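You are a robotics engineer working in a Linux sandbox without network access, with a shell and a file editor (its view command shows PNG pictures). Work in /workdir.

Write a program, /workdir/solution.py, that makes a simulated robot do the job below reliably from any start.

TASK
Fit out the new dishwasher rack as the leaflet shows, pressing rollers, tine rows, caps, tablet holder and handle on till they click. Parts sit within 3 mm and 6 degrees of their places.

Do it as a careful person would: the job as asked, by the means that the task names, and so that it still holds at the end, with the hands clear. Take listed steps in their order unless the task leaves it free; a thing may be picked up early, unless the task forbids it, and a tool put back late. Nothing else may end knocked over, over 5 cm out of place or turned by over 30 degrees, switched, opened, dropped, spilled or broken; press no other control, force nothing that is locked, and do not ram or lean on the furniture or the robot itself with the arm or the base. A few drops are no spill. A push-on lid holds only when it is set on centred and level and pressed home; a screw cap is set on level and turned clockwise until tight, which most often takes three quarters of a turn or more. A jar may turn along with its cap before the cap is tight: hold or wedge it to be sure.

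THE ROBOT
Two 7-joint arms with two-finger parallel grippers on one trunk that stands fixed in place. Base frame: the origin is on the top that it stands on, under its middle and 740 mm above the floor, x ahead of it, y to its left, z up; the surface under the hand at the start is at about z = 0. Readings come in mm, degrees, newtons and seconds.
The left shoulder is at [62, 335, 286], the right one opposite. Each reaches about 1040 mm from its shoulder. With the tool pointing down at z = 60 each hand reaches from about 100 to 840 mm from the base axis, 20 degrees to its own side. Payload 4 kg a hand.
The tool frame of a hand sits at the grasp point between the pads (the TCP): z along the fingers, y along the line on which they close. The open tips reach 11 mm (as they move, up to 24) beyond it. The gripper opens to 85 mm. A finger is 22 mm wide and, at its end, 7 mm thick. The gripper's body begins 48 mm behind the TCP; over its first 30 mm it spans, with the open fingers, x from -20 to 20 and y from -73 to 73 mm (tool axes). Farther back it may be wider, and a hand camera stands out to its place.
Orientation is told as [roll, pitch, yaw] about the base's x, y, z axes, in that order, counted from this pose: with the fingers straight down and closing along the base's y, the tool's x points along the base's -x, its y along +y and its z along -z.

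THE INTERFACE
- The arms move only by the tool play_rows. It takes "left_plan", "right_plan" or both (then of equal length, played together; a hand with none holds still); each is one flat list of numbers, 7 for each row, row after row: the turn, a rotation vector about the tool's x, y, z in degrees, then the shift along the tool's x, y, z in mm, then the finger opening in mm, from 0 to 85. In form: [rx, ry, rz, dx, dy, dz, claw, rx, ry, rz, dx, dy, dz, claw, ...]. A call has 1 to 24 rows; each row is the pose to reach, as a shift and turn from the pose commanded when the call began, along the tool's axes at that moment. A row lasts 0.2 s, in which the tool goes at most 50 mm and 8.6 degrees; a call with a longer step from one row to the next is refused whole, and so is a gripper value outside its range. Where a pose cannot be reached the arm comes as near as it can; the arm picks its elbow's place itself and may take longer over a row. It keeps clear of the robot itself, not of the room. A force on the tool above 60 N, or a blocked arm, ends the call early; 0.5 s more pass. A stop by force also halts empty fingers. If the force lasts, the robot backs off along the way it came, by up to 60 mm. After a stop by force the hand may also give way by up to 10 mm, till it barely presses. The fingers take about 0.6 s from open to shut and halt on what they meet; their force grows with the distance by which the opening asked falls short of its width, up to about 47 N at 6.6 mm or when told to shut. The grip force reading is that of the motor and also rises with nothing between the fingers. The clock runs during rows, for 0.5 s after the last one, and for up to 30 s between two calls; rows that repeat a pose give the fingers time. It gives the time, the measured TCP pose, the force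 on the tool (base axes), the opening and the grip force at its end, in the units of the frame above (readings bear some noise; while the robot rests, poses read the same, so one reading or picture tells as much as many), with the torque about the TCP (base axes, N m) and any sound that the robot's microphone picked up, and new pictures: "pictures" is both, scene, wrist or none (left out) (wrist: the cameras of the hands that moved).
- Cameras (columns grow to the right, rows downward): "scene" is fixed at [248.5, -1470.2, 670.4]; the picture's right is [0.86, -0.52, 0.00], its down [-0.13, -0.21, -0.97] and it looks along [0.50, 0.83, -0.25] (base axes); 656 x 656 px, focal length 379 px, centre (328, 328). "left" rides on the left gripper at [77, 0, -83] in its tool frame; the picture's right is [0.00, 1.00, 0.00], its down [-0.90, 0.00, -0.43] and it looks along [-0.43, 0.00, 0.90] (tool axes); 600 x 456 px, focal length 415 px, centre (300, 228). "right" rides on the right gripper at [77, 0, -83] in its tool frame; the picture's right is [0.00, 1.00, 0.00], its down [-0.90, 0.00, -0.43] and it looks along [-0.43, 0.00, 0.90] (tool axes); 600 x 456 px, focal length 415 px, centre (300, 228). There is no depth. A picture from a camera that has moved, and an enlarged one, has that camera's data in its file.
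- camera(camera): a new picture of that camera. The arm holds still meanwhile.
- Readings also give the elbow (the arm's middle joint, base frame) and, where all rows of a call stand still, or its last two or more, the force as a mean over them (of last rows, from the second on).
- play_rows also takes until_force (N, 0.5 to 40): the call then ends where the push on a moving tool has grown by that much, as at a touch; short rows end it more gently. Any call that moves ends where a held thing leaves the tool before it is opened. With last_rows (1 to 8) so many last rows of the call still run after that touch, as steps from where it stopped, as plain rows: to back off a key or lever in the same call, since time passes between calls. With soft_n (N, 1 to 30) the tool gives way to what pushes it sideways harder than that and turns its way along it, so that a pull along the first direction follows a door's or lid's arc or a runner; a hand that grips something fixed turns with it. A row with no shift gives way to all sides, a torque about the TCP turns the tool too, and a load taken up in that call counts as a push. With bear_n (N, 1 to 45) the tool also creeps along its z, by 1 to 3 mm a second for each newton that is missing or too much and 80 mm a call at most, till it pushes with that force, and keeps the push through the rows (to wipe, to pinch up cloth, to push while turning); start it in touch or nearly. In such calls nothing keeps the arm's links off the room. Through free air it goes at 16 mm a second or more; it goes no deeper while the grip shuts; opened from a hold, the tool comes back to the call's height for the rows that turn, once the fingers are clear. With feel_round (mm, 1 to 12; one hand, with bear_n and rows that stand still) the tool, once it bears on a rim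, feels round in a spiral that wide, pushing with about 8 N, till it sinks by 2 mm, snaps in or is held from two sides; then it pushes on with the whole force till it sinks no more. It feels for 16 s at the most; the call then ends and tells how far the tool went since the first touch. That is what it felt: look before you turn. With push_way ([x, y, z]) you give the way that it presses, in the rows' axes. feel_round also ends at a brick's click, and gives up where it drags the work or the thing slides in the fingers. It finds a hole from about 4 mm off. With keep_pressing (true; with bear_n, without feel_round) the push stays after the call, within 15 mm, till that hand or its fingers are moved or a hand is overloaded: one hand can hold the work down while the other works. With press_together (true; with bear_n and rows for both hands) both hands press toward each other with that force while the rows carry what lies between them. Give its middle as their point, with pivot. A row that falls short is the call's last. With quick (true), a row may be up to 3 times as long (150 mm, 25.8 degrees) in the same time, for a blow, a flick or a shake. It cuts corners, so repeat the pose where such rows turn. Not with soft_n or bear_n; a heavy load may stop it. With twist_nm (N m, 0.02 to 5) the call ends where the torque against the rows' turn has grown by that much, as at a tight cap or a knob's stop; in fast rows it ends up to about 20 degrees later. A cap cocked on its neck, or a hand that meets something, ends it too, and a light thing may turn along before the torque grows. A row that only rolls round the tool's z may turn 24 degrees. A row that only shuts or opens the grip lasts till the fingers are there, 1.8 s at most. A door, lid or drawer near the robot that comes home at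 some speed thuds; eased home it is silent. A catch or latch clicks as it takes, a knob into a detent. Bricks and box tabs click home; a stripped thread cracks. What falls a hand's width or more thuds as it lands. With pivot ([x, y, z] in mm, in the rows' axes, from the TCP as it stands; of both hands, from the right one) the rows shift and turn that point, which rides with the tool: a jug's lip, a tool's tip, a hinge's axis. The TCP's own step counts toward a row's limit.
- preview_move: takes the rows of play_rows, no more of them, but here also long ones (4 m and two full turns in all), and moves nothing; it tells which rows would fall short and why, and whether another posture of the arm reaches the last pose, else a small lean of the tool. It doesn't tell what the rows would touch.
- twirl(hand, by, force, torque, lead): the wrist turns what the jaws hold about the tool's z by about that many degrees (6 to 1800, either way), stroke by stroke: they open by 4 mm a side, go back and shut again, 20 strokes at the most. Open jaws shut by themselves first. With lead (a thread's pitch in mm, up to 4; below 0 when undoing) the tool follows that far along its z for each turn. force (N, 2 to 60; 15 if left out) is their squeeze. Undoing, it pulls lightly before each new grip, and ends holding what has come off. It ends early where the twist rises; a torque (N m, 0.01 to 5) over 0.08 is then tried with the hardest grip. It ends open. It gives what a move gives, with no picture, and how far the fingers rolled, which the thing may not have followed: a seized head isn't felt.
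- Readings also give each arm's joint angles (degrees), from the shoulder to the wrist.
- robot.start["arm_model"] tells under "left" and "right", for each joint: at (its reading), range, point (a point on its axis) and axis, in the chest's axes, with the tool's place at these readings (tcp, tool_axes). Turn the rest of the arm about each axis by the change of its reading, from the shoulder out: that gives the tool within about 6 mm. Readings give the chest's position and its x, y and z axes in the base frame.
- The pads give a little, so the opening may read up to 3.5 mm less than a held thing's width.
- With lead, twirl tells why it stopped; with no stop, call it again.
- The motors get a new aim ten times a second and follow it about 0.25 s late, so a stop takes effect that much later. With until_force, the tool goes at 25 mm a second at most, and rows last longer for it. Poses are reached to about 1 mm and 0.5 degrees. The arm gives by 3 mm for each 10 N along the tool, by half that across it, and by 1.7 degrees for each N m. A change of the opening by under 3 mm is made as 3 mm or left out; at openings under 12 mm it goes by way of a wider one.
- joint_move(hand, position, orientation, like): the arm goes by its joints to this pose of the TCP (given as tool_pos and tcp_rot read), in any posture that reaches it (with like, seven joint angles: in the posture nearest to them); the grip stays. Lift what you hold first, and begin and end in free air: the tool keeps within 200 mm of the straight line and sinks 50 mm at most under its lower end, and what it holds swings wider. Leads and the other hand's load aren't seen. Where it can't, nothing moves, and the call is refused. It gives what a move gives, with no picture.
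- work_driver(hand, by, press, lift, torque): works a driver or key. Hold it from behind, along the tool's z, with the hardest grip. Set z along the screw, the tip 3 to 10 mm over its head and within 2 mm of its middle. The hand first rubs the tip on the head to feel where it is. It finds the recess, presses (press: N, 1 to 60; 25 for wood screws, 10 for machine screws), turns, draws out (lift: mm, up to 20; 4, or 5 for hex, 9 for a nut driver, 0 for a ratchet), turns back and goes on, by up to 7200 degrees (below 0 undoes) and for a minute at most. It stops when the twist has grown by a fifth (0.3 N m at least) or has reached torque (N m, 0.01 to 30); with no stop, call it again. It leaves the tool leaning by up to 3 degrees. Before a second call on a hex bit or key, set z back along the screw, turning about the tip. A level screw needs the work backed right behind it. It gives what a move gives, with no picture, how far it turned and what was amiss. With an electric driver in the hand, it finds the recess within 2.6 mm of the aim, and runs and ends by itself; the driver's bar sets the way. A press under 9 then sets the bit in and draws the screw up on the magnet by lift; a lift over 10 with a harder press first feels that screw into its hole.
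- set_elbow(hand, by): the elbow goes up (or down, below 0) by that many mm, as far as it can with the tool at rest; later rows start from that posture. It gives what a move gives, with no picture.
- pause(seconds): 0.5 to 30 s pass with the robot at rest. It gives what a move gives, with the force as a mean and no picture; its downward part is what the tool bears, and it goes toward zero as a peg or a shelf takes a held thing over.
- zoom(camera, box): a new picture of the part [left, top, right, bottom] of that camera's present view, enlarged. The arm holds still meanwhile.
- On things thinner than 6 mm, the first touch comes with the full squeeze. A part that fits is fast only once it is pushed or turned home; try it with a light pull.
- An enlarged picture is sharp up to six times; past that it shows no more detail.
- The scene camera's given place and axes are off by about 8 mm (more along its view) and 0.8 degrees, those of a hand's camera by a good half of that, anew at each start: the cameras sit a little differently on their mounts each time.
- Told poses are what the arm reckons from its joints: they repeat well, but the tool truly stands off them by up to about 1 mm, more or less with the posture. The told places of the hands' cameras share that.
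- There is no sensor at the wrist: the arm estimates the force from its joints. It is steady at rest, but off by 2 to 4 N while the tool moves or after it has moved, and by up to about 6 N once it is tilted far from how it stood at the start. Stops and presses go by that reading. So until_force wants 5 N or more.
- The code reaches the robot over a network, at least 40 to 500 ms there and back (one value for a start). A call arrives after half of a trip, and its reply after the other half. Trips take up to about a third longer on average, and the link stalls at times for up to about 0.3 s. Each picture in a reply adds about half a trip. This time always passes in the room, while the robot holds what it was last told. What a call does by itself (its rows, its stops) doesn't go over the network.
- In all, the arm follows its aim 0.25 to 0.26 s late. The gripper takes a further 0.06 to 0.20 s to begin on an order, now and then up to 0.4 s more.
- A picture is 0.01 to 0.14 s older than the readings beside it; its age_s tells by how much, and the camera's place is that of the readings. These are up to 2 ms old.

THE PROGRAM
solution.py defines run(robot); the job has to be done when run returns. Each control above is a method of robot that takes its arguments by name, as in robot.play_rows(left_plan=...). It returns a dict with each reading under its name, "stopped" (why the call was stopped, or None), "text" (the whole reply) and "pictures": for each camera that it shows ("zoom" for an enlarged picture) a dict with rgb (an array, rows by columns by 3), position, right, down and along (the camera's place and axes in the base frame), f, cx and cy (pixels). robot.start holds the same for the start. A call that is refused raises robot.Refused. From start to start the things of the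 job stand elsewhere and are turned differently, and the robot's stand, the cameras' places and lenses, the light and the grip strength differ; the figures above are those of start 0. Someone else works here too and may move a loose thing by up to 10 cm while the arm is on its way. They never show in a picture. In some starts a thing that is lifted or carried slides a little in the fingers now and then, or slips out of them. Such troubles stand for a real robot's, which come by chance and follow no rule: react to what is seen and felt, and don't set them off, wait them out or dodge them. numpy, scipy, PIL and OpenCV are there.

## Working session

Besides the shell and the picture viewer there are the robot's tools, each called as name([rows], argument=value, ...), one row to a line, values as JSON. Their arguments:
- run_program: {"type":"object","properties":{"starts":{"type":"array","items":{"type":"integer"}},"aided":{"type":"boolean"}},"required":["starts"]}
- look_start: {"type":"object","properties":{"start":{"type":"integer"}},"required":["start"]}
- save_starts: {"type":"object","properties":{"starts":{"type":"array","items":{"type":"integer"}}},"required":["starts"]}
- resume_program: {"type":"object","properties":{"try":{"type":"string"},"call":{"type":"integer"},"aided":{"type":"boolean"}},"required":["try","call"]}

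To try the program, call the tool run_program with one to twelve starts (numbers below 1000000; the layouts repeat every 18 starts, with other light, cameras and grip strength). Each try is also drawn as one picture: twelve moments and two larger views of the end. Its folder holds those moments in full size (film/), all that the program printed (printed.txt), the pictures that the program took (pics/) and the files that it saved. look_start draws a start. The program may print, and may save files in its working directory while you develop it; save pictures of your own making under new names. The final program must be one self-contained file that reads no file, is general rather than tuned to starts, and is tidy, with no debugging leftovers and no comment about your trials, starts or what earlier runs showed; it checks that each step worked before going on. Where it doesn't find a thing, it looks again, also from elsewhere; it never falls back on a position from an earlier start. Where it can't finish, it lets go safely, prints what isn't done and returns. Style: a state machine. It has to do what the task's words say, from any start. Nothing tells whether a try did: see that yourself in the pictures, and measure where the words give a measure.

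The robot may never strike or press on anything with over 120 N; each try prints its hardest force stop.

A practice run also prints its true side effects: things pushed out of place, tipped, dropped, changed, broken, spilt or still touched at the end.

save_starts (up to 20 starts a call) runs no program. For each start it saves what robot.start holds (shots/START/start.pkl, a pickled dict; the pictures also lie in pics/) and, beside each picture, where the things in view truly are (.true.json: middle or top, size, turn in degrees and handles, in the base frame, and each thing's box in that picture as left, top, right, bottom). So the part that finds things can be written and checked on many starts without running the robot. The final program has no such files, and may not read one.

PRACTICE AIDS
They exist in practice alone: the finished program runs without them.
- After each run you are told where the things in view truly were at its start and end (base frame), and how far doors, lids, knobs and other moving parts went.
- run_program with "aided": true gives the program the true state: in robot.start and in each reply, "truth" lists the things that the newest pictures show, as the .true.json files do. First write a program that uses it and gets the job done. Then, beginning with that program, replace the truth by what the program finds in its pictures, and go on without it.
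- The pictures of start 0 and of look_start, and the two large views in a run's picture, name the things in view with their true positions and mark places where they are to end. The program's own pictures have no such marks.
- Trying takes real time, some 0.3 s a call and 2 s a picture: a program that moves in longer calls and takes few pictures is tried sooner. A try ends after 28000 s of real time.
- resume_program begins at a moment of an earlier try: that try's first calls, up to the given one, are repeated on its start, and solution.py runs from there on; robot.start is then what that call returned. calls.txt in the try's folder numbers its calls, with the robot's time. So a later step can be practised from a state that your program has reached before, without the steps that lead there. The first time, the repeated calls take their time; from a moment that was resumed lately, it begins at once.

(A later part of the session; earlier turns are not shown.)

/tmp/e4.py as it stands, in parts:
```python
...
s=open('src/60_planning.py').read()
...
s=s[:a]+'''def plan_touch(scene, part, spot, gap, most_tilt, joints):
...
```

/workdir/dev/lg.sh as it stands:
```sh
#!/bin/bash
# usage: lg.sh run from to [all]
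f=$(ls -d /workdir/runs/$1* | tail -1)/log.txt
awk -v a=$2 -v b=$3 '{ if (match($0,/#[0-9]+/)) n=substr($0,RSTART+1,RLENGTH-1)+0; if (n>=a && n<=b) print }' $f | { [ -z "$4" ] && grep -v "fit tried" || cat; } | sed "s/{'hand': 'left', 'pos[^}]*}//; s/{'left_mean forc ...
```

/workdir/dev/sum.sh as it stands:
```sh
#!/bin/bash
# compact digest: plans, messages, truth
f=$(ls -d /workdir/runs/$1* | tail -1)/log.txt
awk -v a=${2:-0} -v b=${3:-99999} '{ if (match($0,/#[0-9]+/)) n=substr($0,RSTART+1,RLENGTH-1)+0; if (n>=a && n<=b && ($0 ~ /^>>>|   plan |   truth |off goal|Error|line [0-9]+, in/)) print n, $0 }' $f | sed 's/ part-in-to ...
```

```bash
cd /workdir; dev/sum.sh 031_start29 | tail -4; echo; dev/sum.sh 031_start35 | sed -n 4,7p; echo;  dev/sum.sh 031_start33 | tail -3; echo; dev/sum.sh 031_start19 | sed -n '1p;11p'; dev/sum.sh 031_start28 | sed -n '1p'
```

```text
>>> fitted a tablet holder;1000 T clip [43.7 -40.4 4.2] 0 mine 0 [3.0, 36.0];1008 T holder [-0.3 -0.3 -0.1] 0 mine 0 [4.0, 66.0];1008 plan S0.0 h0 0u/0>0u/0 g64,64;1036 off goal j [-0.3 0. -0.8 -0.4 0.1 0.] ;1046 T holder [1.2 -0.3 -0.4] 0 mine 1 [10.0, 72.0];1046 
>>> fitted a cutlery holder;1046 T holder [1.2 -0.3 -0.4] 0 mine 1 [10.0, 72.0];1054 T divider [-0.3 0.2 -0.8] 0 mine 0 [4.0, 86.0];1054 plan S0.1 h2 7u/0>8u/0 g24,24;1080 off goal j [11.5 -8. -0.1 15.7 19.5 0.1] ;1081 >>> cutlery divider: it did not go on its seat;1097 off goal j [1.3 -1.3 38.7 0.1 0.7 0.] ;1098 >>> cutlery divider: it did not go on its seat;1113 off goal j [-15.4 11.9 34.9 -22.2 -27.7 0.5] ;1114 >>> cutlery divider: it did not go on its seat;1132 T divider [-0. 0.2 -0.3] 0 mine 0 [4.0, 86.0];1132 plan S0.0 h2 0d/0>1u/0 g24,24;1154 off goal j [15.7 -11.1 6.7 20.2 25.5 0.1] ;1155 >>> cutlery divider: it did not go on its seat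;1170 T divider [0. -0. -0.8] 0 mine 0 [4.0, 86.0];1170 plan S0.0 h2 0u/0>1u/0 g24,24;1193 off goal j [15.6 -11.1 6.7 20. 25.6 0.2] ;1194 >>> cutlery divider: it did not go on its seat;1211 T divider [-0.2 0. -0.7] 0 mine 0 [4.0, 86.0];1211 plan S0.0 h2 0u/0>1u/0 g24,24;1236 off goal j [15.4 -10.3 7.6 20.2 25.9 0.4] ;1237 >>> cutlery divider: it did not go on its seat;1254 T divider [-34.6 -60.3 -0.1] 0 mine 0 [4.0, 86.0];1254 plan S0.0 h2 0u/0>1u/0 g24,24;1256 >>> cutlery divider: it has moved;1261 >>> cutlery divider: it is not where it was seen;1261 T divider [-34.6 -60.3 -0.1] 0 mine 0 [4.0, 86.0];1270 T divider [-0.2 0.3 -0.7] 0 mine 0 [4.0, 86.0];1270 plan S0.0 h2 0d/0>1d/0 g24,24;1295 off goal j [-2.2 1.3 1.7 -1.3 -1.7 -0.] ;1305 T divider [1.1 -0.7 -0.2] 0 mine 1 [14.0, 96.0];1305 
>>> fitted a cutlery divider;1305 T divider [1.1 -0.7 -0.2] 0 mine 1 [14.0, 96.0];1315 T handle [0.4 -0. -1.2] 90 mine 90 [0.0, 17.0];1315 plan S10.6 h1 45d/0>45u/0 g85,85;1350 off goal j [-0.4 0.6 0.5 -0.2 0.4 0.2] ;1361 T handle [-0.4 0.2 -0.7] 0 mine 1 [53.0, 75.0];1379 
>>> fitted a handle;1379 T handle [-0.6 -0.1 -0.6] 0 mine 0 [52.0, 74.0];1383 >>> the rack is fitted out;

>>> fitted a roller clip;227 T clip [0.5 -0.9 0.9] 0 mine 0 [3.0, 36.0];236 T clip [0.1 -0.7 -0.1] 90 mine 90 [0.0, 17.0];236 plan r0:11.4 h1 52u/0>37d/0 g76,76;270 T clip [0.3 -0.3 -0.6] 0 mine 0 [4.0, 37.0];270 plan S0.6 h1 14u/0>15u/0 g76,76;297 off goal j [0.4 0.5 -1.2 14.9 10.4 0.3] ;298 >>> roller clip: it did not go on its seat;302 >>> roller clip: it slid in the fingers;317 off goal j [1.2 -1.1 10.5 14.2 9.6 0.1] ;318 >>> roller clip: it did not go on its seat;323 >>> roller clip: it slid in the fingers;342 off goal j [1.1 -1.3 10.8 15. 8.3 0.] ;343 >>> roller clip: it did not go on its seat;349 >>> roller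 clip: it slid in the fingers;367 off goal j [0.7 -0.5 10.4 14.6 11.3 0.6] ;368 >>> roller clip: it did not go on its seat;374 >>> roller clip: it slid in the fingers;392 off goal j [1.1 -0.8 2.9 1.6 0.5 -1.5] ;406 T clip [-0.1 -0.4 -1.] 0 mine 2 [4.0, 37.0];421 
>>> fitted a roller clip;421 T clip [0.2 -0.7 0.6] 0 mine 0 [3.0, 36.0];428 T row [0.1 -0.7 -0.1] 0 mine 0 [4.0, 56.0];428 plan S0.0 h0 0u/0>0u/0 g20,20;458 off goal j [0.2 -0.1 2.1 0.1 -0.2 -0.3] ;468 T row [-0.3 -0.4 0.5] 0 mine 0 [11.0, 63.0];484 
>>> fitted a tine row;484 T row [0.8 -0.5 0.3] 0 mine 0 [10.0, 62.0];491 T row [0.6 -0.4 -0.1] 0 mine 0 [4.0, 56.0];491 plan S0.0 h0 0u/0>0u/0 g20,20;519 off goal j [0.1 -0.2 1.9 0.2 0.1 -0.] ;529 T row [0.2 -0.6 0.4] 0 mine 0 [11.0, 63.0];544 
>>> fitted a tine row;544 T row [0.6 -0.5 0.3] 0 mine 0 [10.0, 62.0];553 T row [0.3 -1. -0.1] 0 mine 0 [4.0, 56.0];553 plan S0.0 h0 0u/0>0u/0 g20,20;581 off goal j [0.6 -0.6 5.9 0.3 0.1 0.1] ;582 >>> tine row: it did not go on its seat;599 off goal j [-0. -0. 5.7 0.1 0. -0.1] ;600 >>> tine row: it did not go on its seat;617 T row [0.3 -0.7 -0.] 0 mine 0 [4.0, 56.0];617 plan S3.3 h0 0u/0>0d/0 g24,20;643 off goal p [-0.1 0.9 4.4 -0.5 0.2 0.2] snap;647 

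>>> fitted a cutlery holder;1107 T holder [0.2 -0.1 0.] 0 mine 0 [10.0, 72.0];1113 T divider [0.5 -0.6 0.2] 0 mine 0 [4.0, 86.0];1113 plan S0.1 h3 7u/0>7u/0 g24,24;1138 off goal j [1.6 0.1 0.9 -0.1 0.2 0.4] ;1148 T divider [-0.2 -0.3 0.3] 0 mine 1 [14.0, 96.0];1148 
>>> fitted a cutlery divider;1148 T divider [-0.2 -0.3 0.3] 0 mine 1 [14.0, 96.0];1159 T handle [0.8 0. -0.7] 90 mine 90 [0.0, 17.0];1159 plan r1:14.0 h2 29d/0>29d/0 g28,28;1191 T handle [0.7 0. -0.7] 90 mine 90 [4.0, 21.0];1191 plan S6.3 h1 59u/0>30d/0 g85,85;1226 off goal j [-0.8 -0.2 1.7 0.3 -0.3 -0.3] ;1236 >>> handle: it is not home;1236 T row [59.1 11. 24.1] 0 mine 3 [10.0, 62.0];1242 >>> handle: it is not where it was seen;1242 T row [59.1 11. 24.1] 0 mine 3 [10.0, 62.0];1256 T handle [0. -0.5 -0.2] 90 mine 90 [0.0, 17.0];1256 plan S9.9 h1 29d/0>59u/0 g85,85;1295 off goal j [-0.9 0.4 0.5 0.2 -0.5 -0.3] ;1307 T handle [0.7 -0.4 0.1] 0 mine 0 [53.0, 75.0];1324 
>>> fitted a handle;1324 T handle [0.3 -0.2 0.3] 0 mine 0 [52.0, 74.0];1328 >>> the rack is fitted out;

33 T clip [0.5 0.5 -0.4] 0 mine 0 [4.0, 37.0];33 plan S0.3 h1 15d/0>15d/0 g76,76;57 off goal j [-1.3 -0.9 7.2 -0.1 0.4 -0.] ;58 >>> roller clip: it did not go on its seat;75 off goal j [-0.4 -1.1 1.3 -0.4 0.3 0.4] ;87 T clip [0.5 0.1 -0.4] 0 mine 1 [4.0, 37.0];102 
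>>> fitted a prong cap;749 T cap [24. 24.4 -0.6] 0 mine 0 [77.0, 96.0];756 T cap [-0. 0. 0.4] 90 mine 79 [0.0, 14.0];756 plan r1:20.3 h1 13d/11>7d/0 g25,27;787 T cap [-0.1 0.8 -0.3] 90 mine 5 [4.0, 18.0];787 plan S0.2 h0 2d/0>7d/0 g22,22;815 off goal j [3.1 1.5 8.7 -3.2 1.7 -0.3] ;816 >>> prong cap: it did not go on its seat;829 off goal j [-6.6 -1.3 -29.9 -0.2 0.8 -1.9] ;830 >>> prong cap: it did not go on its seat;851 >>> prong cap: it lies otherwise than it seemed;851 T cap [0.3 -0.4 0.] 90 mine 90 [3.0, 19.0];861 T cap [0.6 -0.2 0.] 90 mine 90 [3.0, 19.0];861 plan S6.2 h0 44d/0>45u/0 g22,20;890 off goal j [-0.2 -0.5 0.8 0.6 -0. 0.] ;901 T cap [0.2 0.7 -0.] 0 mine 1 [78.0, 97.0];913 
32 T clip [-0.6 0.2 -1.] 0 mine 0 [4.0, 37.0];32 plan S0.3 h1 15d/0>14d/0 g76,76;59 off goal j [-1.3 -1.2 6.5 -0.2 -0.2 0.] ;60 >>> roller clip: it did not go on its seat;70 off goal p [-1.7 -0.3 0.1 0.7 -0.5 -0.1] snap;74 
```

View /workdir/runs/031_start29/film.png

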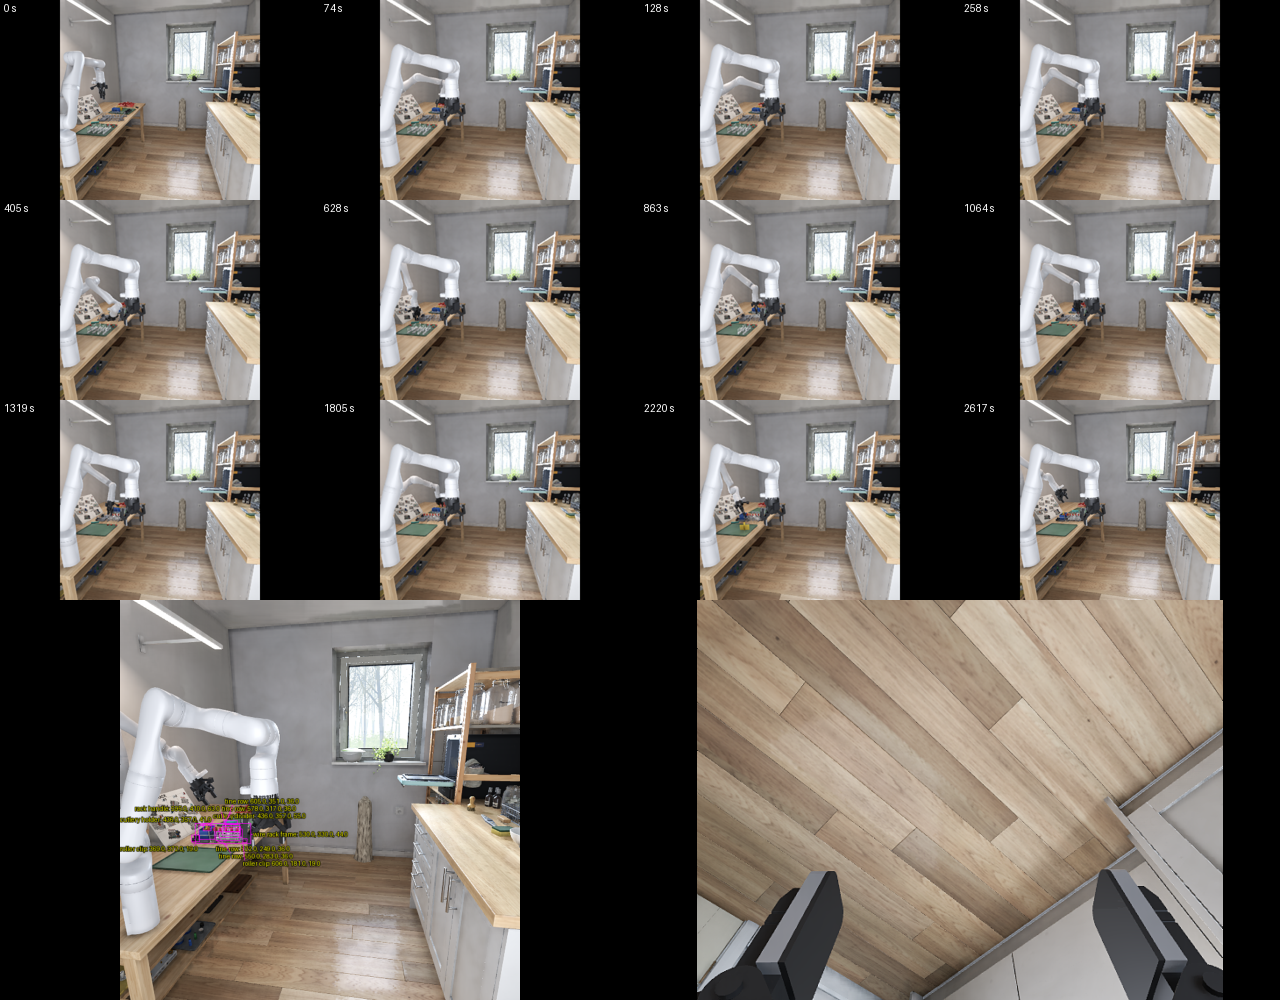

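```bash
cd /workdir && dev/lg.sh 031_start29 1066 1098 | cut -c1-150; python3 dev/show.py 031_start29 full 1080 1154; cat dev/show.py
```

```text
 #1066 play n=3 p[706.8 584.1 192. ] F[-1. 0.4 1.5] w16.0/29 
 #1067 join n=0 p[600.5 462.3 192.9] F[-2.2 -1.9 0.2] w16.0/30 
 #1068 join n=0 p[430.5 359.4 192.1] F[-2. -0.7 -0.6] w16.0/30 
 #1069 play u7 n=3 p[431. 359.4 186. ] F[-2.1 -1.3 -0.6] w16.0/30 
 #1070 camera
 fit held cutlery divider sup 0.97 n91 d[ 0.6 -0. 0.1 -0.1 0.3 -0.1] at[-3.3 -0.1 48.9] 
 fit follow rack sup 0.83 n621 d[-0.3 -0.1 0.1 -0.1 -0.1 0. ] at[529.3 329.6 44.1] 
== align #1070 t=2042 cpu=128
 #1071 play u7 n=5 p[431.1 360. 170. ] F[-0.7 -1.1 -0.5] w16.0/29 
 #1072 camera
 fit held cutlery divider sup 0.96 n91 d[ 0.8 0.1 0. -0.2 0.4 0.1] at[-3.1 -0.1 48.7] 
 fit follow rack sup 0.84 n598 d[ 0.4 0. 0.2 -0.1 -0. 0. ] at[529.7 329.6 44.2] 
 fit follow_part cutlery holder sup 0.89 n39 d[-1.8 1. 0. -0. -0. -0.6] at[432.5 357.6 41. ] 
== ease_in #1072 t=2045 cpu=128
 #1073 play n=5 p[439.4 358. 169.1] F[-1. -0.9 -1. ] w16.0/30 
 #1074 play n=2 p[439.4 358.1 169. ] F[-1.7 -0.7 -1.4] w16.0/29 
 #1075 play u7 n=7 p[440.2 357.7 161.5] F[-0.7 -0.4 1. ] w16.0/29 
 #1076 play n=5 p[445. 358.2 161.1] F[-1.1 -0.3 1.5] w16.0/30 
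 #1077 play u12 n=11 p[430.6 360.1 158. ] F[-0.8 -1.4 0.2] w16.0/29 
 #1078 play n=2 p[429.3 361.4 158.1] F[-1.1 -0.5 0.1] w16.0/30 
 #1079 play u7 n=21 p[429.2 361.1 103.5] F[-1.4 -2.7 0.9] w16.0/29 TOUCH row 21
== judge #1079 t=2061 cpu=128
 #1080 camera
 fit held cutlery divider sup 0.45 n92 d[-0.7 0. -0.5 -0.1 -1. -0.1] at[-3.7 -0. 48.3] 
 fit follow rack sup 0.78 n399 d[-0.1 -0.1 0.4 -0.1 -0.1 0. ] at[529.4 329.5 44.4] 
 off goal j [11.5 -8. -0.1 15.7 19.5 0.1] 
== retry #1080 t=2061 cpu=129
 #1081 play n=10 p[428.6 360.9 193.2] F[-0.5 -0.5 -0.1] w16.0/30 
>>> cutlery divider: it did not go on its seat
== replan #1081 t=2065 cpu=129
== carry #1081 t=2065 cpu=129
 #1082 play n=2 p[428.9 361.2 209.7] F[-1.4 -1. -0.6] w16.0/29 
 #1083 join n=0 p[417.9 369.5 201.5] F[-3.3 0. -0.5] w16.0/29 
 #1084 play u7 n=4 p[417.7 369.2 188. ] F[-2. -1.2 -1.1] w16.0/30 
 #1085 camera
 fit held cutlery divider sup 0.53 n60 d[ 0.2 0.2 -0.3 -0.3 -0.2 -0.2] at[-12.1 -0.2 51.3] 
 fit follow rack sup 0.87 n977 d[-0.6 0.5 0.3 -0. -0. -0. ] at[529. 329.9 44.3] 
== align #1085 t=2072 cpu=129
 #1086 play u7 n=5 p[417.4 369.4 170.4] F[-4.7 -2. -0.4] w16.0/29 
 #1087 camera
 fit held cutlery divider sup 0.52 n60 d[ 0.4 0.2 -0.4 -0.1 0. -0. ] at[-11.9 -0. 51.1] 
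 fit follow rack sup 0.88 n930 d[-0.1 -0.2 0. -0.1 0. -0. ] at[528.9 329.8 44. ] 
 fit follow_part cutlery holder sup 0.43 n58 d[ 0.7 0.3 0. 0. 0. -0.1] at[432.4 358.1 40.9] 
== ease_in #1087 t=2074 cpu=129
 #1088 play n=5 p[427.4 367.1 171.3] F[-2.5 0.6 0.1] w16.0/29 
 #1089 play n=2 p[428.3 366.4 171.2] F[-3.5 0.1 0.2] w16.0/29 
 #1090 play n=2 p[428.8 367.3 172.2] F[-4. 0.3 -0.4] w16.0/29 
 #1091 play u7 n=7 p[427.9 367.1 163.2] F[-3.1 -1.5 0.9] w16.0/29 
 #1092 play n=5 p[433.1 366.9 163.1] F[-3.1 -0.6 -1.1] w16.0/29 
 #1093 play u12 n=11 p[419.5 370.5 159. ] F[-2.5 -2.7 -0.5] w16.0/29 
 #1094 play n=2 p[417. 369.3 159.1] F[-2.7 -3.3 -0.4] w16.0/30 
 #1095 play u7 n=22 p[417.1 369.5 143.3] F[-3.3 -0.9 0. ] w16.0/29 TOUCH row 8
 #1096 play u7 n=16 p[416.7 369.6 142.1] F[-1.6 -0.5 0. ] w16.0/30 TOUCH row 3
== judge #1096 t=2090 cpu=129
 #1097 camera
 fit held cutlery divider sup 0.57 n59 d[ 1.3 0.3 0.5 -0.4 -0.3 -0.3] at[-10.9 -0.3 52.2] 
 fit follow rack sup 0.78 n755 d[-0. 0.2 0.4 -0.2 -0.1 -0.1] at[528.8 330.1 44.4] 
 off goal j [ 1.3 -1.3 38.7 0.1 0.7 0. ] 
== retry #1097 t=2090 cpu=130
 #1098 play n=6 p[416.6 369.6 183.8] F[-4. -2.2 -0.5] w16.0/29 
>>> cutlery divider: it did not go on its seat
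== replan #1098 t=2092 cpu=130
== carry #1098 t=2092 cpu=130
exec(open('/workdir/dev/lib.py').read())
run=Run(sys.argv[1]); ims=[]; mode=sys.argv[2]
for n in map(int,sys.argv[3:]):
    V,S,part,held=run.load(n); v=[v for v in V if v.n==n][0]
    tgt=held if held and run.rec(n)['state'] not in('grasp','release','verify','inspect') else part
    if mode=='full': im=draw(v,[b for b in [S.rack,*S.loose,*S.fitted]+([tgt] if tgt and tgt not in S.loose+S.fitted else [])])
    elif mode=='raw': im=draw(v,[])
    elif mode=='rawpart':
        px,_=v.project(apply(v.place(tgt),tgt.shape.skin)); lo=np.maximum(px.min(0)-30,0).astype(int); hi=(px.max(0)+30).astype(int); im=draw(v,[],(),3,(*lo,*hi))
    else: im=around(v,tgt,3,30,[b for b in S.bodies(S.trays) if b is not part])
    im=np.ascontiguousarray(im); cv2.putText(im,str(n),(5,18),0,.6,(255,255,255),2); ims.append(im)
cv2.imwrite('/tmp/s.png',sheet(ims,1800))
```

View /tmp/s.png

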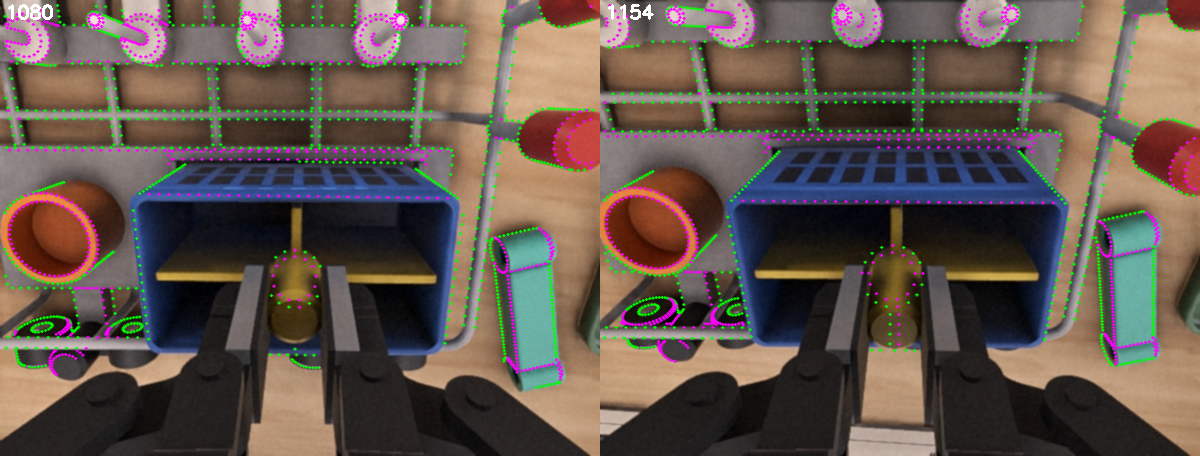

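```bash
cd /workdir && cat src/30_vision.py
```

```text
# ---------------------------------------------------------------- seeing

def ramp(v, low, high):
    return np.clip((v - low) / (high - low), 0, 1)


# For each colour: the ranges of log(red / green), log(green / blue) and brightness, each with soft ends.
ANY = (-999, -998, 998, 999)
COLOURS = {
    "grey": ((-0.14, -0.07, 0.06, 0.11), (-0.25, -0.15, 0.03, 0.10), (30, 60, 998, 999)),
    "white": ((-0.13, -0.06, 0.06, 0.10), (-0.12, -0.05, 0.07, 0.13), (70, 125, 998, 999)),
    "black": ((-0.14, -0.08, 0.08, 0.13), (-0.28, -0.19, 0.07, 0.11), (-2, -1, 90, 170)),
    "red": ((0.22, 0.42, 9, 10), (-0.3, -0.15, 0.19, 0.28), ANY),
    "orange": ((0.22, 0.36, 0.95, 1.1), (0.18, 0.30, 9, 10), ANY),
    "yellow": ((-0.15, -0.03, 0.24, 0.34), (0.32, 0.48, 9, 10), ANY),
    "teal": ((-9, -8, -0.40, -0.27), (-0.2, -0.08, 0.12, 0.2), ANY),
    "blue": (ANY, (-9, -8, -0.28, -0.14), ANY),
    "green": ((-0.42, -0.32, -0.06, 0.0), (0.02, 0.08, 0.3, 0.4), ANY),
    "wood": ((0.02, 0.06, 0.32, 0.40), (0.06, 0.10, 0.42, 0.50), (60, 90, 998, 999)),
}
WOOD = np.array([172.0, 147.0, 118.0])


def likeness(rgb, colour):
    """From 0 to 1, how well each pixel suits a colour. Black may take on a tint from its surroundings."""
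    red, green, blue = np.moveaxis(np.log(np.maximum(rgb, 0) + (40 if colour == "black" else 8)), -1, 0)
    suits = 1.0
    for value, (a, b, c, d) in zip((red - green, green - blue, rgb.mean(-1)), COLOURS[colour]):
        suits = suits * np.minimum(ramp(value, a, b), ramp(value, d, c))
    return suits


def on_bench(points):
    local = (points @ BENCH_AXES)[..., :2]
    return ((local > BENCH_LOW) & (local < BENCH_HIGH)).all(-1)


def silhouette(hulls, size):
    """A picture, from 0 to 1, of convex pieces that are given by their pixels."""
    canvas = np.zeros((size[1], size[0]), np.uint8)
    for hull in np.round(np.clip(hulls, -2e4, 2e4) * 16).astype(np.int32):
        cv2.fillConvexPoly(canvas, cv2.convexHull(hull), 1, cv2.LINE_8, 4)
    return canvas.astype(np.float32)


def match_outline(evidence, stencil, blur):
    """At each place, how well the evidence fills the stencil and ends at its border: 1 is best."""
    kernel = stencil - cv2.GaussianBlur(stencil, (0, 0), blur)
    return cv2.matchTemplate(evidence, kernel / (kernel * stencil).sum(), cv2.TM_CCORR)


def hidden_from(eye, points, things):
    """Which points lie behind any of the things, each of which is a shape and its pose."""
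    hidden, rays, grow = np.zeros(len(points), bool), unit(points - eye), 0.8
    for shape, place in things:
        back, middle = inverse(place), apply(place, shape.middle) - eye
        near = ~hidden & (np.linalg.norm(np.cross(rays, middle), axis=1) < shape.reach + grow)
        if near.any():
            hidden[near] = shape.entries(apply(back, eye), apply(back, points[near]), -grow).min(0) < 1
    return hidden


def disc(radius):
    return cv2.getStructuringElement(cv2.MORPH_ELLIPSE, (2 * round(radius) + 1,) * 2)


class Camera:
    """The hand camera: its pose in the tool frame as told and as measured, its lens's scale and its colour cast."""

    def __init__(self, mount):
        self.told, self.mount = mount, mount
        self.lens, self.cast = 1.0, np.ones(3, np.float32)

    def balance(self, views):
        """Takes the colour cast from the bench's wood."""
        pixels = np.vstack([view.rgb[::4, ::4].reshape(-1, 3) for view in views])
        cast = np.median(pixels[likeness(pixels, "wood") > 0.5], 0) / WOOD
        self.cast = (cast / cast.mean()).astype(np.float32)


def picture_pose(picture):
    axes = np.column_stack([picture["right"], picture["down"], picture["along"]])
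    return pose(picture["position"], Rotation.from_matrix(axes).as_matrix())


class View:
    """One picture, with the pose of the tool that it was taken from, and the fingers and their load in front."""

    def __init__(self, picture, camera, gap, held=None):
        self.camera = camera
        self.told = self.tool = picture_pose(picture) @ inverse(camera.told)
        self.rgb = cv2.GaussianBlur(picture["rgb"].astype(np.float32), (0, 0), 0.7)
        self.focal, self.centre = picture["f"], np.array([picture["cx"], picture["cy"]]) - 0.5
        self.size = np.array(self.rgb.shape[1::-1])
        self.foreground = [Body("fingers", finger_shape(round(gap)), np.eye(4), in_hand=True)] + ([held] if held else [])

    @property
    def f(self):
        return self.focal * self.camera.lens

    def eye(self):
        return self.tool @ self.camera.mount

    def place(self, body):
        return self.tool @ body.pose if body.in_hand else body.pose

    def project(self, points):
        local = apply(inverse(self.eye()), points)
        depth = np.maximum(local[..., 2], 1.0)
        return local[..., :2] / depth[..., None] * self.f + self.centre, depth

    def inside(self, pixels, border=2):
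        return ((pixels > border) & (pixels < self.size - 1 - border)).all(-1)

    def rays(self, pixels):
        flat = (np.asarray(pixels, float) - self.centre) / self.f
        return np.concatenate([flat, np.ones_like(flat[..., :1])], -1) @ self.eye()[:3, :3].T

    def on_level(self, pixels, height):
        """Where the rays through these pixels meet a level plane."""
        rays, origin = self.rays(pixels), self.eye()[:3, 3]
        return origin + rays * ((height - origin[2]) / np.minimum(rays[..., 2:], -1e-3))

    def colours(self, pixels):
        """The colours, freed of the cast, at a 2-d array of pixels."""
        found = cv2.remap(self.rgb, pixels.astype(np.float32), None, cv2.INTER_LINEAR, borderMode=cv2.BORDER_REPLICATE)
        return found / self.camera.cast

    def suits(self, colour):
        return likeness(self.rgb / self.camera.cast, colour).astype(np.float32)

    def covered(self, bodies, grow=0.0):
        """The pixels that the bodies take up, and those within so many pixels of them."""
        hulls = [self.project(apply(self.place(body), body.shape.corners)) for body in bodies]
        mask = silhouette([h for pixels, depth in hulls for h in pixels[depth.max(1) > 1]] or np.zeros((0, 1, 2)), self.size)
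        return cv2.dilate(mask, disc(grow)) > 0

    def hidden(self, points, bodies):
        return hidden_from(self.eye()[:3, 3], points, [(body.shape, self.place(body)) for body in bodies])

    def shows(self, body, others):
        """The share of a body that lies in the picture with nothing before it."""
        points = apply(self.place(body), body.shape.skin[::max(1, len(body.shape.skin) // 60)])
        others = [other for other in [*others, *self.foreground] if other is not body]
        return (self.inside(self.project(points)[0]) & ~self.hidden(points, others)).mean()

    def unevenness(self, body, mark, others):
        """How uneven the light is within a mark on a body, or None if the view does not show the mark."""
        centre, normal, radius, _ = mark
        place, ticks = self.place(body), np.linspace(-1, 1, 13)
        grid = np.array([(a, b, 1) for a in ticks for b in ticks if a * a + b * b < 1.1])
        points = apply(place, centre + radius * grid[:, :2] @ frame_along(normal)[:, :2].T)
        pixels = self.project(points)[0]
        clear = self.inside(pixels) & ~self.hidden(points, [*others, *self.foreground])
        if clear.mean() < 0.7 or unit(self.eye()[:3, 3] - apply(place, centre)) @ place[:3, :3] @ normal < 0.3:
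            return None
        light = self.colours(pixels[None, clear]).sum(-1)[0]
        return (light - grid[clear] @ np.linalg.lstsq(grid[clear], light, rcond=None)[0]).std() / (light.mean() + 30)


def merit(body, views, others):
    """How well a fitted pose suits the views: by the outline, the creases, and holes and closed faces where they belong."""
    found = {True: [], False: []}
    for view, mark in itertools.product(views, body.shape.marks):
        value = view.unevenness(body, mark, others)
        found[mark[3]] += [] if value is None else [value]
    holes, faces = (np.mean(found[is_hole] or [0.08]) for is_hole in (True, False))
    return body.support * min(body.seen / 15, 1) + 0.25 * body.creases + float(np.clip(holes - faces, -0.2, 0.2))


class Body:
    """A shape at a pose, in the base frame or in the hand. A fit holds it near its anchor, by its spread."""

    def __init__(self, kind, shape, where, spread=None, in_hand=False):
        self.kind, self.shape, self.in_hand = kind, shape, in_hand
        self.support, self.creases, self.seen = 0.0, 0.0, 0
        self.is_sure, self.is_turned, self.setbacks, self.seat = False, False, 0, None
        self.expect(where, spread)

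    def expect(self, where, spread):
        self.pose = self.anchor = where
        self.spread = None if spread is None else np.r_[spread[:3], np.radians(spread[3:])]

    def middle(self):
        return apply(self.pose, self.shape.middle)

    def skin(self):
        return apply(self.pose, self.shape.skin)

    def distance(self, points):
        return self.shape.distance(apply(inverse(self.pose), points))


class Outline:
    """The edge points of a body that a view shows, and the picture's edges on the lines across them."""

    def __init__(self, view, body, others, reach):
        self.view, self.body, shape, place = view, body, body.shape, view.place(body)
        eye = apply(inverse(place), view.eye()[:3, 3])
        local, out, rim, crease = shape.edge_points(eye)
        ray = unit(local - eye)
        dotted = np.isin(shape.piece, shape.dots)
        shown = (rim | crease) & (np.abs((ray * shape.tangent).sum(1)) < 0.95) & ~(dotted & ((ray * shape.face_a).sum(1) > -0.3))
        index = np.flatnonzero(shown & view.inside(view.project(apply(place, local))[0], 4))
        entries = shape.entries(eye, local[index], 0.15)
        entries[shape.piece[index], np.arange(len(index))] = np.inf
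        index = index[entries.min(0) > 1]
        index = index[~view.hidden(apply(place, local[index]), [b for b in others if b is not body])]
        self.index, self.points = index, apply(place, local[index])
        beside = local[index] + (0.6 + 0.45 * shape.radius[index] * (shape.side[index] == 0))[:, None] * out[index]
        self.dotted = dotted[index]
        self.outer = rim[index] & np.isinf(shape.entries(eye, beside).min(0)) | self.dotted
        self.pixels, depth = view.project(self.points)
        self.scale = view.f / depth
        along, outward = (view.project(apply(place, local[index] + 0.1 * v[index]))[0] - self.pixels
                          for v in (shape.tangent, out))
        self.normal = unit(along[:, ::-1] * [1, -1])
        self.normal *= np.where((self.normal * outward).sum(1) < 0, -1, 1)[:, None]
        self.pull = (self.normal @ view.eye()[:3, :2].T
                     - ((self.pixels - view.centre) * self.normal).sum(1)[:, None] / view.f * view.eye()[:3, 2])
        self.pull *= self.scale[:, None]
        if len(index):
            self.search(reach)

    def search(self, reach):
        """Finds the likeliest edges on each line: their offsets in pixels and their weights."""
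        half = int(min(reach * np.median(self.scale), 90)) + 6
        line = self.pixels[:, None] + np.arange(-half, half + 1)[:, None] * self.normal[:, None]
        aside = 1.3 * self.normal[:, None, ::-1] * [1, -1]
        colour = sum(self.view.colours(line + k * aside) for k in (-1, 0, 1)) / 3
        level = np.sqrt(colour + 6)
        slope = np.zeros(colour.shape[:2])
        slope[:, 1:-1] = np.linalg.norm(level[:, 2:] - level[:, :-2], axis=2)
        own = np.where(self.dotted[:, None], ramp(colour.mean(2), 55, 110), likeness(colour, self.body.shape.colour))
        inner, beyond = np.maximum(np.roll(own, 2, 1), np.roll(own, 3, 1)), np.roll(own, -2, 1)
        fitting = np.where(self.outer[:, None], (0.15 + 0.85 * inner) * (1 - 0.65 * beyond), 0.02 + 0.5 * inner * beyond)
        before, after = np.roll(slope, 1, 1), np.roll(slope, -1, 1)
        weight = slope ** 2 / (slope ** 2 + 0.3) * fitting * (slope >= before) * (slope > after)
        weight[:, :2] = weight[:, -2:] = 0
        weight *= self.view.inside(line, 1)
        offset = np.arange(-half, half + 1) + 0.5 * (after - before) / np.maximum(2 * slope - before - after, 1e-3)
        best = np.argsort(-weight, 1)[:, :5]
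        self.offset, self.weight = np.take_along_axis(offset, best, 1), np.take_along_axis(weight, best, 1)

    def motion(self, centre, axes=np.eye(3)):
        """How far each point moves along its line for a step about this centre, along these axes."""
        return np.hstack([self.pull @ axes, np.cross(self.points - centre, self.pull) @ axes])

    def match(self, moved, width):
        """For points moved by so many pixels: the offset of the edge that each is drawn to, and how firmly."""
        width = np.maximum(width * self.scale, 0.8)
        share = self.weight * np.exp(-0.5 * ((self.offset - moved[:, None]) / width[:, None]) ** 2)
        total = share.sum(1)
        return (share * self.offset).sum(1) / (total + 1e-9), total / (total + 0.15) / np.maximum(width, 0.2 * self.scale) ** 2, total

    def backing(self, moved):
        """For each point of the outer outline, from 0 to 1, how plainly an edge lies there."""
        options = [np.minimum(self.match(moved + swell, 0.35)[2][self.outer] / 0.4, 1) for swell in (-0.5, 0, 0.5)]
        return max(options, key=np.sum)

    def creases(self, moved):
        """The same for each point of the edges within the outline."""
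        return np.minimum(self.match(moved, 0.35)[2][~self.outer] / 0.25, 1)


def fit(views, bodies, others=(), reaches=(3.0, 1.2, 0.6), calibrate=False):
    """Moves the bodies till their outlines lie on the pictures' edges, and notes the support that each has.

    Blur may swell or shrink a whole outline a little, which the fit allows for. With calibrate, the camera's
    mount and lens and the small errors of the arm at each view are found along with the bodies.
    """
    camera = views[0].camera
    mount, size = 6 * len(bodies), 6 * len(bodies) + (7 + 6 * len(views) if calibrate else 0)
    for reach in reaches:
        lines = []
        for v, view in enumerate(views):
            for b, body in enumerate(bodies):
                line = Outline(view, body, [*bodies, *others, *view.foreground], reach)
                if len(line.index) < 6:
                    continue
                rows, eye = np.zeros((len(line.index), size)), view.eye()
                axes = view.tool[:3, :3] if body.in_hand else np.eye(3)
                rows[:, 6 * b:6 * b + 6] = line.motion(view.place(body)[:3, 3], axes)
                if calibrate:
                    rows[:, mount:mount + 6] = -line.motion(eye[:3, 3], view.tool[:3, :3])
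                    rows[:, mount + 6 * v + 6:mount + 6 * v + 12] = -line.motion(view.tool[:3, 3])
                    rows[:, -1] = ((line.pixels - view.centre) * line.normal).sum(1)
                lines.append((line, rows))
        priors = [(difference(body.anchor, body.pose), body.spread) for body in bodies]
        if calibrate:
            priors.append((difference(camera.told, camera.mount), MOUNT_SPREAD))
            priors += [(difference(view.told, view.tool), ARM_SPREAD) for view in views]
            priors.append(([1 - camera.lens], [LENS_SPREAD]))
        home, firmness = np.concatenate([p[0] for p in priors]), np.concatenate([p[1] for p in priors]) ** -2.0
        step = np.zeros(size)
        for width in reach * np.array([0.6, 0.6, 0.45, 0.45, 0.3, 0.3, 0.2, 0.2]):
            normal, right = np.diag(firmness), firmness * home
            for line, rows in lines:
                target, firm, _ = line.match(rows @ step, width)
                firm = firm * min(1.0, 120 / len(firm))
                swell = firm * line.outer / math.sqrt((firm * line.outer).sum() + SWELL_SPREAD ** -2)
                normal = normal + rows.T @ (rows * firm[:, None]) - np.outer(swell @ rows, swell @ rows)
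                right = right + rows.T @ (firm * target) - (swell @ rows) * (swell @ target)
            step = np.linalg.solve(normal, right)
        for b, body in enumerate(bodies):
            body.pose = nudged(body.pose, step[6 * b:6 * b + 6])
            outer, inner = (np.concatenate([np.zeros(3)] + [measure(line, rows @ step) for line, rows in lines if line.body is body])
                            for measure in (Outline.backing, Outline.creases))
            body.support, body.creases, body.seen = float(outer.mean()), float(inner.mean()), len(outer) - 3
        if calibrate:
            camera.mount, camera.lens = nudged(camera.mount, step[mount:mount + 6]), camera.lens + step[-1]
            for v, view in enumerate(views):
                view.tool = nudged(view.tool, step[mount + 6 * v + 6:mount + 6 * v + 12])


LENS_SPREAD, SWELL_SPREAD = 0.01, 0.4
MOUNT_SPREAD = np.r_[4.0, 4.0, 7.0, np.radians([0.6, 0.6, 0.6])]
ARM_SPREAD = np.r_[0.4, 0.4, 0.4, np.radians([0.06, 0.06, 0.06])]
```

```bash
cd /workdir && dev/lg.sh 031_start35 282 345 | grep -v "play n=2\|join" | cut -c1-140; python3 dev/show.py 031_start35 part 286 297 302 317 323
```

```text
 #282 play u15 n=4 p[741.5 426.5 40.8] F[ 0.6 0.1 -0.6] w68.0/36 
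== carry #282 t=567 cpu=40
 #283 play n=3 p[741.4 426.8 129.4] F[-1.4 0.7 0. ] w68.0/36 
 #286 play u7 n=8 p[373.2 428.3 93. ] F[-0.4 1.5 -0.2] w68.0/36 
 #287 camera
 fit held roller clip sup 0.65 n148 d[ 2.1 -0.1 0.4 -0.1 1.7 0.2] at[ 2.8 -0.1 7. ] 
 fit follow rack sup 0.84 n345 d[-0.5 0.5 0.6 -0.2 -0.1 -0.1] at[514.2 335.6 44.6] 
== align #287 t=582 cpu=40
 #288 play u7 n=11 p[371.6 429.1 43.7] F[-1.7 2. 0.5] w68.0/36 
 #289 camera
 fit held roller clip sup 0.66 n149 d[ 2.2 -0.1 0.6 -0.1 2.2 0.2] at[ 2.7 -0.2 7.1] 
 fit follow rack sup 0.91 n183 d[-0.1 0.2 0.4 0. -0. 0. ] at[514.2 335.6 44.4] 
== press_on #289 t=586 cpu=40
 #291 play u7 n=12 p[371.9 430.1 27.1] F[0.4 0.2 1.6] w68.0/36 TOUCH row 12
== judge #296 t=596 cpu=40
 #297 camera
 fit held roller clip sup 0.40 n149 d[ 0.1 -0.1 -0.1 -0.2 -1. 0.3] at[ 1.5 -0.1 6.7] 
 fit follow rack sup 0.93 n120 d[-1.1 0.4 0. 0.1 -0.1 -0.2] at[513. 335.9 44.1] 
 off goal j [ 0.4 0.5 -1.2 14.9 10.4 0.3] 
== retry #297 t=596 cpu=42
 #298 play n=9 p[371.5 430.1 95.6] F[-1.3 1.4 -1. ] w68.0/37 
>>> roller clip: it did not go on its seat
== replan #298 t=600 cpu=42
== carry #298 t=600 cpu=43
 #301 play u7 n=16 p[738.2 429.5 63.6] F[-1. 2.1 0.9] w68.0/36 
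 #302 camera
 fit held roller clip sup 0.41 n115 d[ 1.2 -0.1 0.3 0.1 2.8 -0.1] at[-1.3 0. 9. ] 
>>> roller clip: it slid in the fingers
== replan #302 t=611 cpu=44
== carry #302 t=611 cpu=45
 #303 play n=3 p[737.5 429.8 129.6] F[-0.5 1.4 0.7] w68.0/36 
 #305 play u7 n=9 p[371.8 429. 92.5] F[-0.7 0.8 0.9] w68.0/36 
 #306 camera
 fit held roller clip sup 0.77 n149 d[-0.3 0.1 -0.5 -0.3 -3.4 -0.2] at[ 2.7 -0.2 5.7] 
 fit follow rack sup 0.84 n234 d[ 0.6 -0.1 0.3 -0. -0.1 0.1] at[513.6 335.8 44.3] 
== align #306 t=621 cpu=45
 #307 play u7 n=11 p[372.1 429.9 42.4] F[-0.3 1.4 0.2] w68.0/36 
 #308 camera
 fit held roller clip sup 0.70 n148 d[-0.7 0.1 -1. -0. -6.2 0. ] at[ 3.1 -0.1 5.4] 
 fit follow rack sup 0.90 n131 d[-0.2 -0.1 0.5 -0. -0.1 -0. ] at[513.4 335.7 44.5] 
== press_on #308 t=624 cpu=45
 #309 play n=3 p[371.1 430.7 37.8] F[-1. 0.5 1. ] w68.0/36 
 #312 play u7 n=12 p[371.2 430. 26.9] F[-0.4 1.2 1.8] w68.0/36 TOUCH row 10
== judge #316 t=635 cpu=45
 #317 camera
 fit held roller clip sup 0.46 n150 d[-0.7 0. -0.4 -0.1 -4. 0.1] at[ 2.5 -0.2 5.8] 
 fit follow rack sup 0.93 n146 d[-0.2 0.6 0.5 0.2 0. 0.1] at[513.3 336.1 44.5] 
 off goal j [ 1.2 -1.1 10.5 14.2 9.6 0.1] 
== retry #317 t=635 cpu=45
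 #318 play n=7 p[371. 430. 85.8] F[ 0.1 1.3 -3.1] w68.0/37 
>>> roller clip: it did not go on its seat
== put_aside #318 t=638 cpu=45
== carry #318 t=638 cpu=46
 #322 play u7 n=19 p[741.2 423.4 51.5] F[-0.5 0.9 0.5] w68.0/36 
 #323 camera
 fit held roller clip sup 0.45 n110 d[1.1 0.1 1.1 0.3 5.5 0.2] at[ 6.6 -0. -0.1] 
>>> roller clip: it slid in the fingers
== replan #323 t=656 cpu=46
== carry #323 t=656 cpu=46
 #324 play n=3 p[741. 423.5 131.2] F[-1.6 3.1 -1.2] w68.0/36 
 #328 play u7 n=8 p[370.9 431.1 91.2] F[-0.3 1.4 1.2] w68.0/36 
 #329 camera
 fit held roller clip sup 0.75 n150 d[-0.2 -0.1 0.3 -0.2 -0.3 0.7] at[ 4.4 -0.1 4.5] 
 fit follow rack sup 0.86 n326 d[ 0.1 -0.4 0.7 -0.2 -0.1 -0.1] at[513.3 336.1 44.7] 
== align #329 t=673 cpu=47
 #330 play u7 n=12 p[370.3 431.4 40.8] F[-0.7 -0.4 0.7] w68.0/36 
 #331 camera
 fit held roller clip sup 0.78 n149 d[-0.1 -0. 0. -0.2 0.1 0.5] at[ 4.5 -0.1 4.2] 
 fit follow rack sup 0.90 n160 d[-0.2 0.3 0.1 0. -0.1 -0. ] at[513.1 336.2 44.1] 
== press_on #331 t=677 cpu=47
 #332 play n=3 p[370.9 431.7 35.4] F[-2.6 0.1 1.2] w68.0/36 
 #335 play u7 n=12 p[370.1 431.6 35. ] F[-1.9 0.5 -0.9] w68.0/37 TOUCH row 4
 #336 play {'bear_n': 12.0, 'feel_round': 4.0, 'push_way': [-0.23514211310259003, 0.01187444835589574, 0.9718884627990458]} n=2 p[371.6 431.
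== judge #341 t=691 cpu=47
 #342 camera
 fit held roller clip sup 0.44 n151 d[-1.3 -0. 0.7 -0.1 -0.2 0.3] at[ 3.3 -0.1 4.8] 
 fit follow rack sup 0.92 n146 d[-0.3 0.6 0.4 0.2 -0.1 -0.1] at[512.9 336.8 44.4] 
 off goal j [ 1.1 -1.3 10.8 15. 8.3 0. ] 
== retry #342 t=691 cpu=48
 #343 play n=8 p[370.7 431.5 84.6] F[-0.8 1. -1.5] w68.0/36 
>>> roller clip: it did not go on its seat
== replan #343 t=695 cpu=48
== carry #343 t=695 cpu=48Traceback (most recent call last):
  File "/workdir/dev/show.py", line 4, in <module>
    V,S,part,held=run.load(n); v=[v for v in V if v.n==n][0]
                  ~~~~~~~~^^^
  File "<string>", line 29, in load
  File "<string>", line 27, in rec
IndexError: list index out of range
```

View /tmp/s.png

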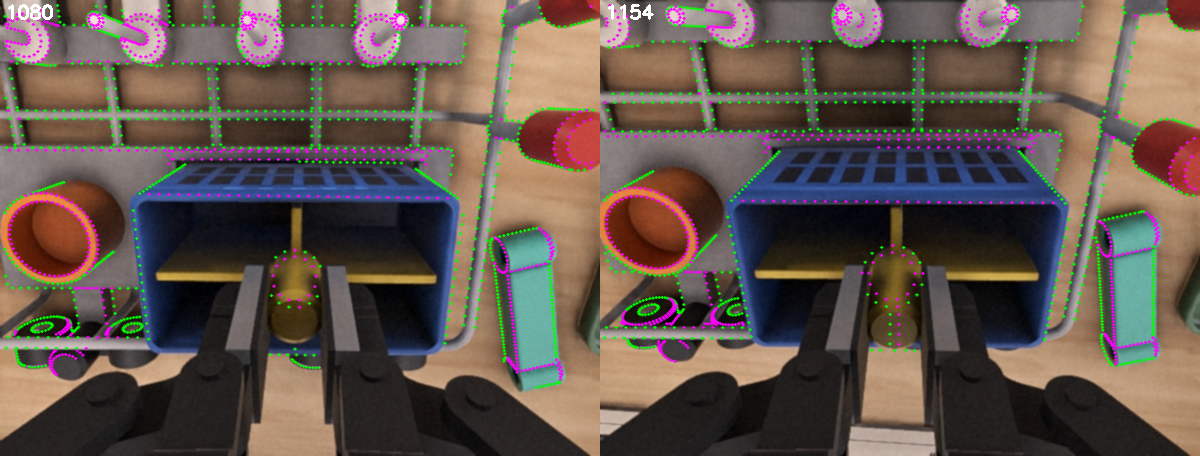

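```bash
cd /workdir && python3 dev/show.py 031_start35 part 289 297 302 317 && cp /tmp/s.png /tmp/a.png && python3 dev/show.py 031_start35 rawpart 289 297 302 317 && python3 -c "
import cv2,numpy as np
a,b=cv2.imread('/tmp/a.png'),cv2.imread('/tmp/s.png'); w=max(a.shape[1],b.shape[1]); p=lambda i:np.pad(i,((0,0),(0,w-i.shape[1]),(0,0)))
im=np.vstack([p(a),p(b)]); s=min(1,1500/max(im.shape)); cv2.imwrite('/tmp/s.png',cv2.resize(im,None,fx=s,fy=s,interpolation=cv2.INTER_AREA))"; cat dev/lib.py; ls dev/h*.py; head -40 dev/hs.py
```

```text
import glob as _g
for f in sorted(_g.glob('/workdir/src/*.py'))+['/workdir/dev/util.py']: exec(compile(open(f).read(),f,'exec'))
def truths(P):
    T={}
    for p in P:
        for t in p['truth'] or []:
            if not any(n==t['name'] and norm(np.subtract(c,t['centre']))<6 for n,c in T): T[t['name'],tuple(t['centre'])]=t
    return list(T.values())
def load(s):
    m,P=pickle.load(open(f'/workdir/data/survey{s}.pkl','rb')); cam=Camera(m); V=[View(p,cam,85) for p in P]; cam.balance(V[:4]); return cam,V,truths(P)
DEG=np.array([1,1,1,57.3,57.3,57.3])
def loadbig(s):
    cam,V,T=load(s); m,tools,r,tr,lf=pickle.load(open(f'/workdir/data/big{s}.pkl','rb')); cam.mount=m
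    for v,t in zip(V,tools): v.tool=t
    return cam,V,T,Body('rack',RACK,r,STANDING),[Body('tray',TRAY,p,STANDING) for p in tr],Body('leaflet',LEAFLET,lf,STANDING)
KINDS={k.name:k for k in LEAFLET_ORDER}
BIG={'rack':RACK,'tray':TRAY,'robot':ROBOT_FEET,'leaflet':LEAFLET}
def body(l):
    if l is None: return None
    n,p,h=l; k=KINDS.get(n); return Body(k or n,k.shape if k else BIG[n],p,LOOSE,h)
class Run:
    def __init__(s,name):
        s.dir=sorted(_g.glob(f'/workdir/runs/{name}*'))[-1]; s.R=pickle.load(open(s.dir+'/rec.pkl','rb'))
        s.files=sorted(_g.glob(s.dir+'/pics/*_left.png'),key=lambda f:int(f.split('/')[-1].split('_')[0]))[1:]
        ns=[int(l.split('#')[1].split()[0]) for l in open(s.dir+'/log.txt') if l.strip().endswith('camera')]
        s.file=dict(zip(ns,s.files[-len(ns):]))
    def rec(s,n): return [r for r in s.R if any(v[0]==n for v in r['views'])][0]
    def load(s,r):
        if isinstance(r,int): r=s.rec(r)
        c=Camera(r['cam'][0]); c.mount,c.lens,c.cast=r['cam'][1:]
        V=[]
        for n,gap,tool in r['views']:
            f=s.file[n]; j=json.load(open(f[:-3]+'json')); j['rgb']=cv2.imread(f)[...,::-1]
            v=View(j,c,gap); v.tool=tool; v.n=n; v.gap=gap; V.append(v)
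        big=[body(b) for b in r['big']]; S=Scene(big[0],[b for b in big if b.kind=='tray'],big[-1]); S.loose=[body(b) for b in r['loose']]; S.fitted=[body(b) for b in r['fitted']]
        for b in S.fitted: b.seat=inverse(S.rack.pose)@b.pose
        part=body(r['part'])
        for b in S.loose+S.fitted:
            if part and b.kind is part.kind and np.allclose(b.pose,part.pose): part=b
        return V,S,part,body(r['held'])
dev/h1.py
dev/h2.py
dev/h3.py
dev/hs.py
exec(open('/workdir/dev/lib.py').read())
# in-hand crops: run:call ...
ims=[]
for a in sys.argv[1:]:
    r,n=a.split(':'); n=int(n); run=Run(r); V,S,part,held=run.load(n); v=[v for v in V if v.n==n][0]
    px,_=v.project(apply(v.place(held),held.shape.skin)); c=(px.min(0)+px.max(0))/2; h=max(62,np.ptp(px,axis=0).max()/2+10); lo=np.maximum(c-h,0).astype(int); hi=np.minimum(c+h,v.size).astype(int)
    k=300/(2*h)
    pair=[np.ascontiguousarray(cv2.resize(draw(v,b,(),3,(*lo,*hi)),(300,300))) for b in ([],[held])]
    cv2.putText(pair[0],a[4:],(5,18),0,.6,(255,255,255),2); ims.append(np.vstack(pair))
cv2.imwrite('/tmp/s.png',np.hstack(ims))
```

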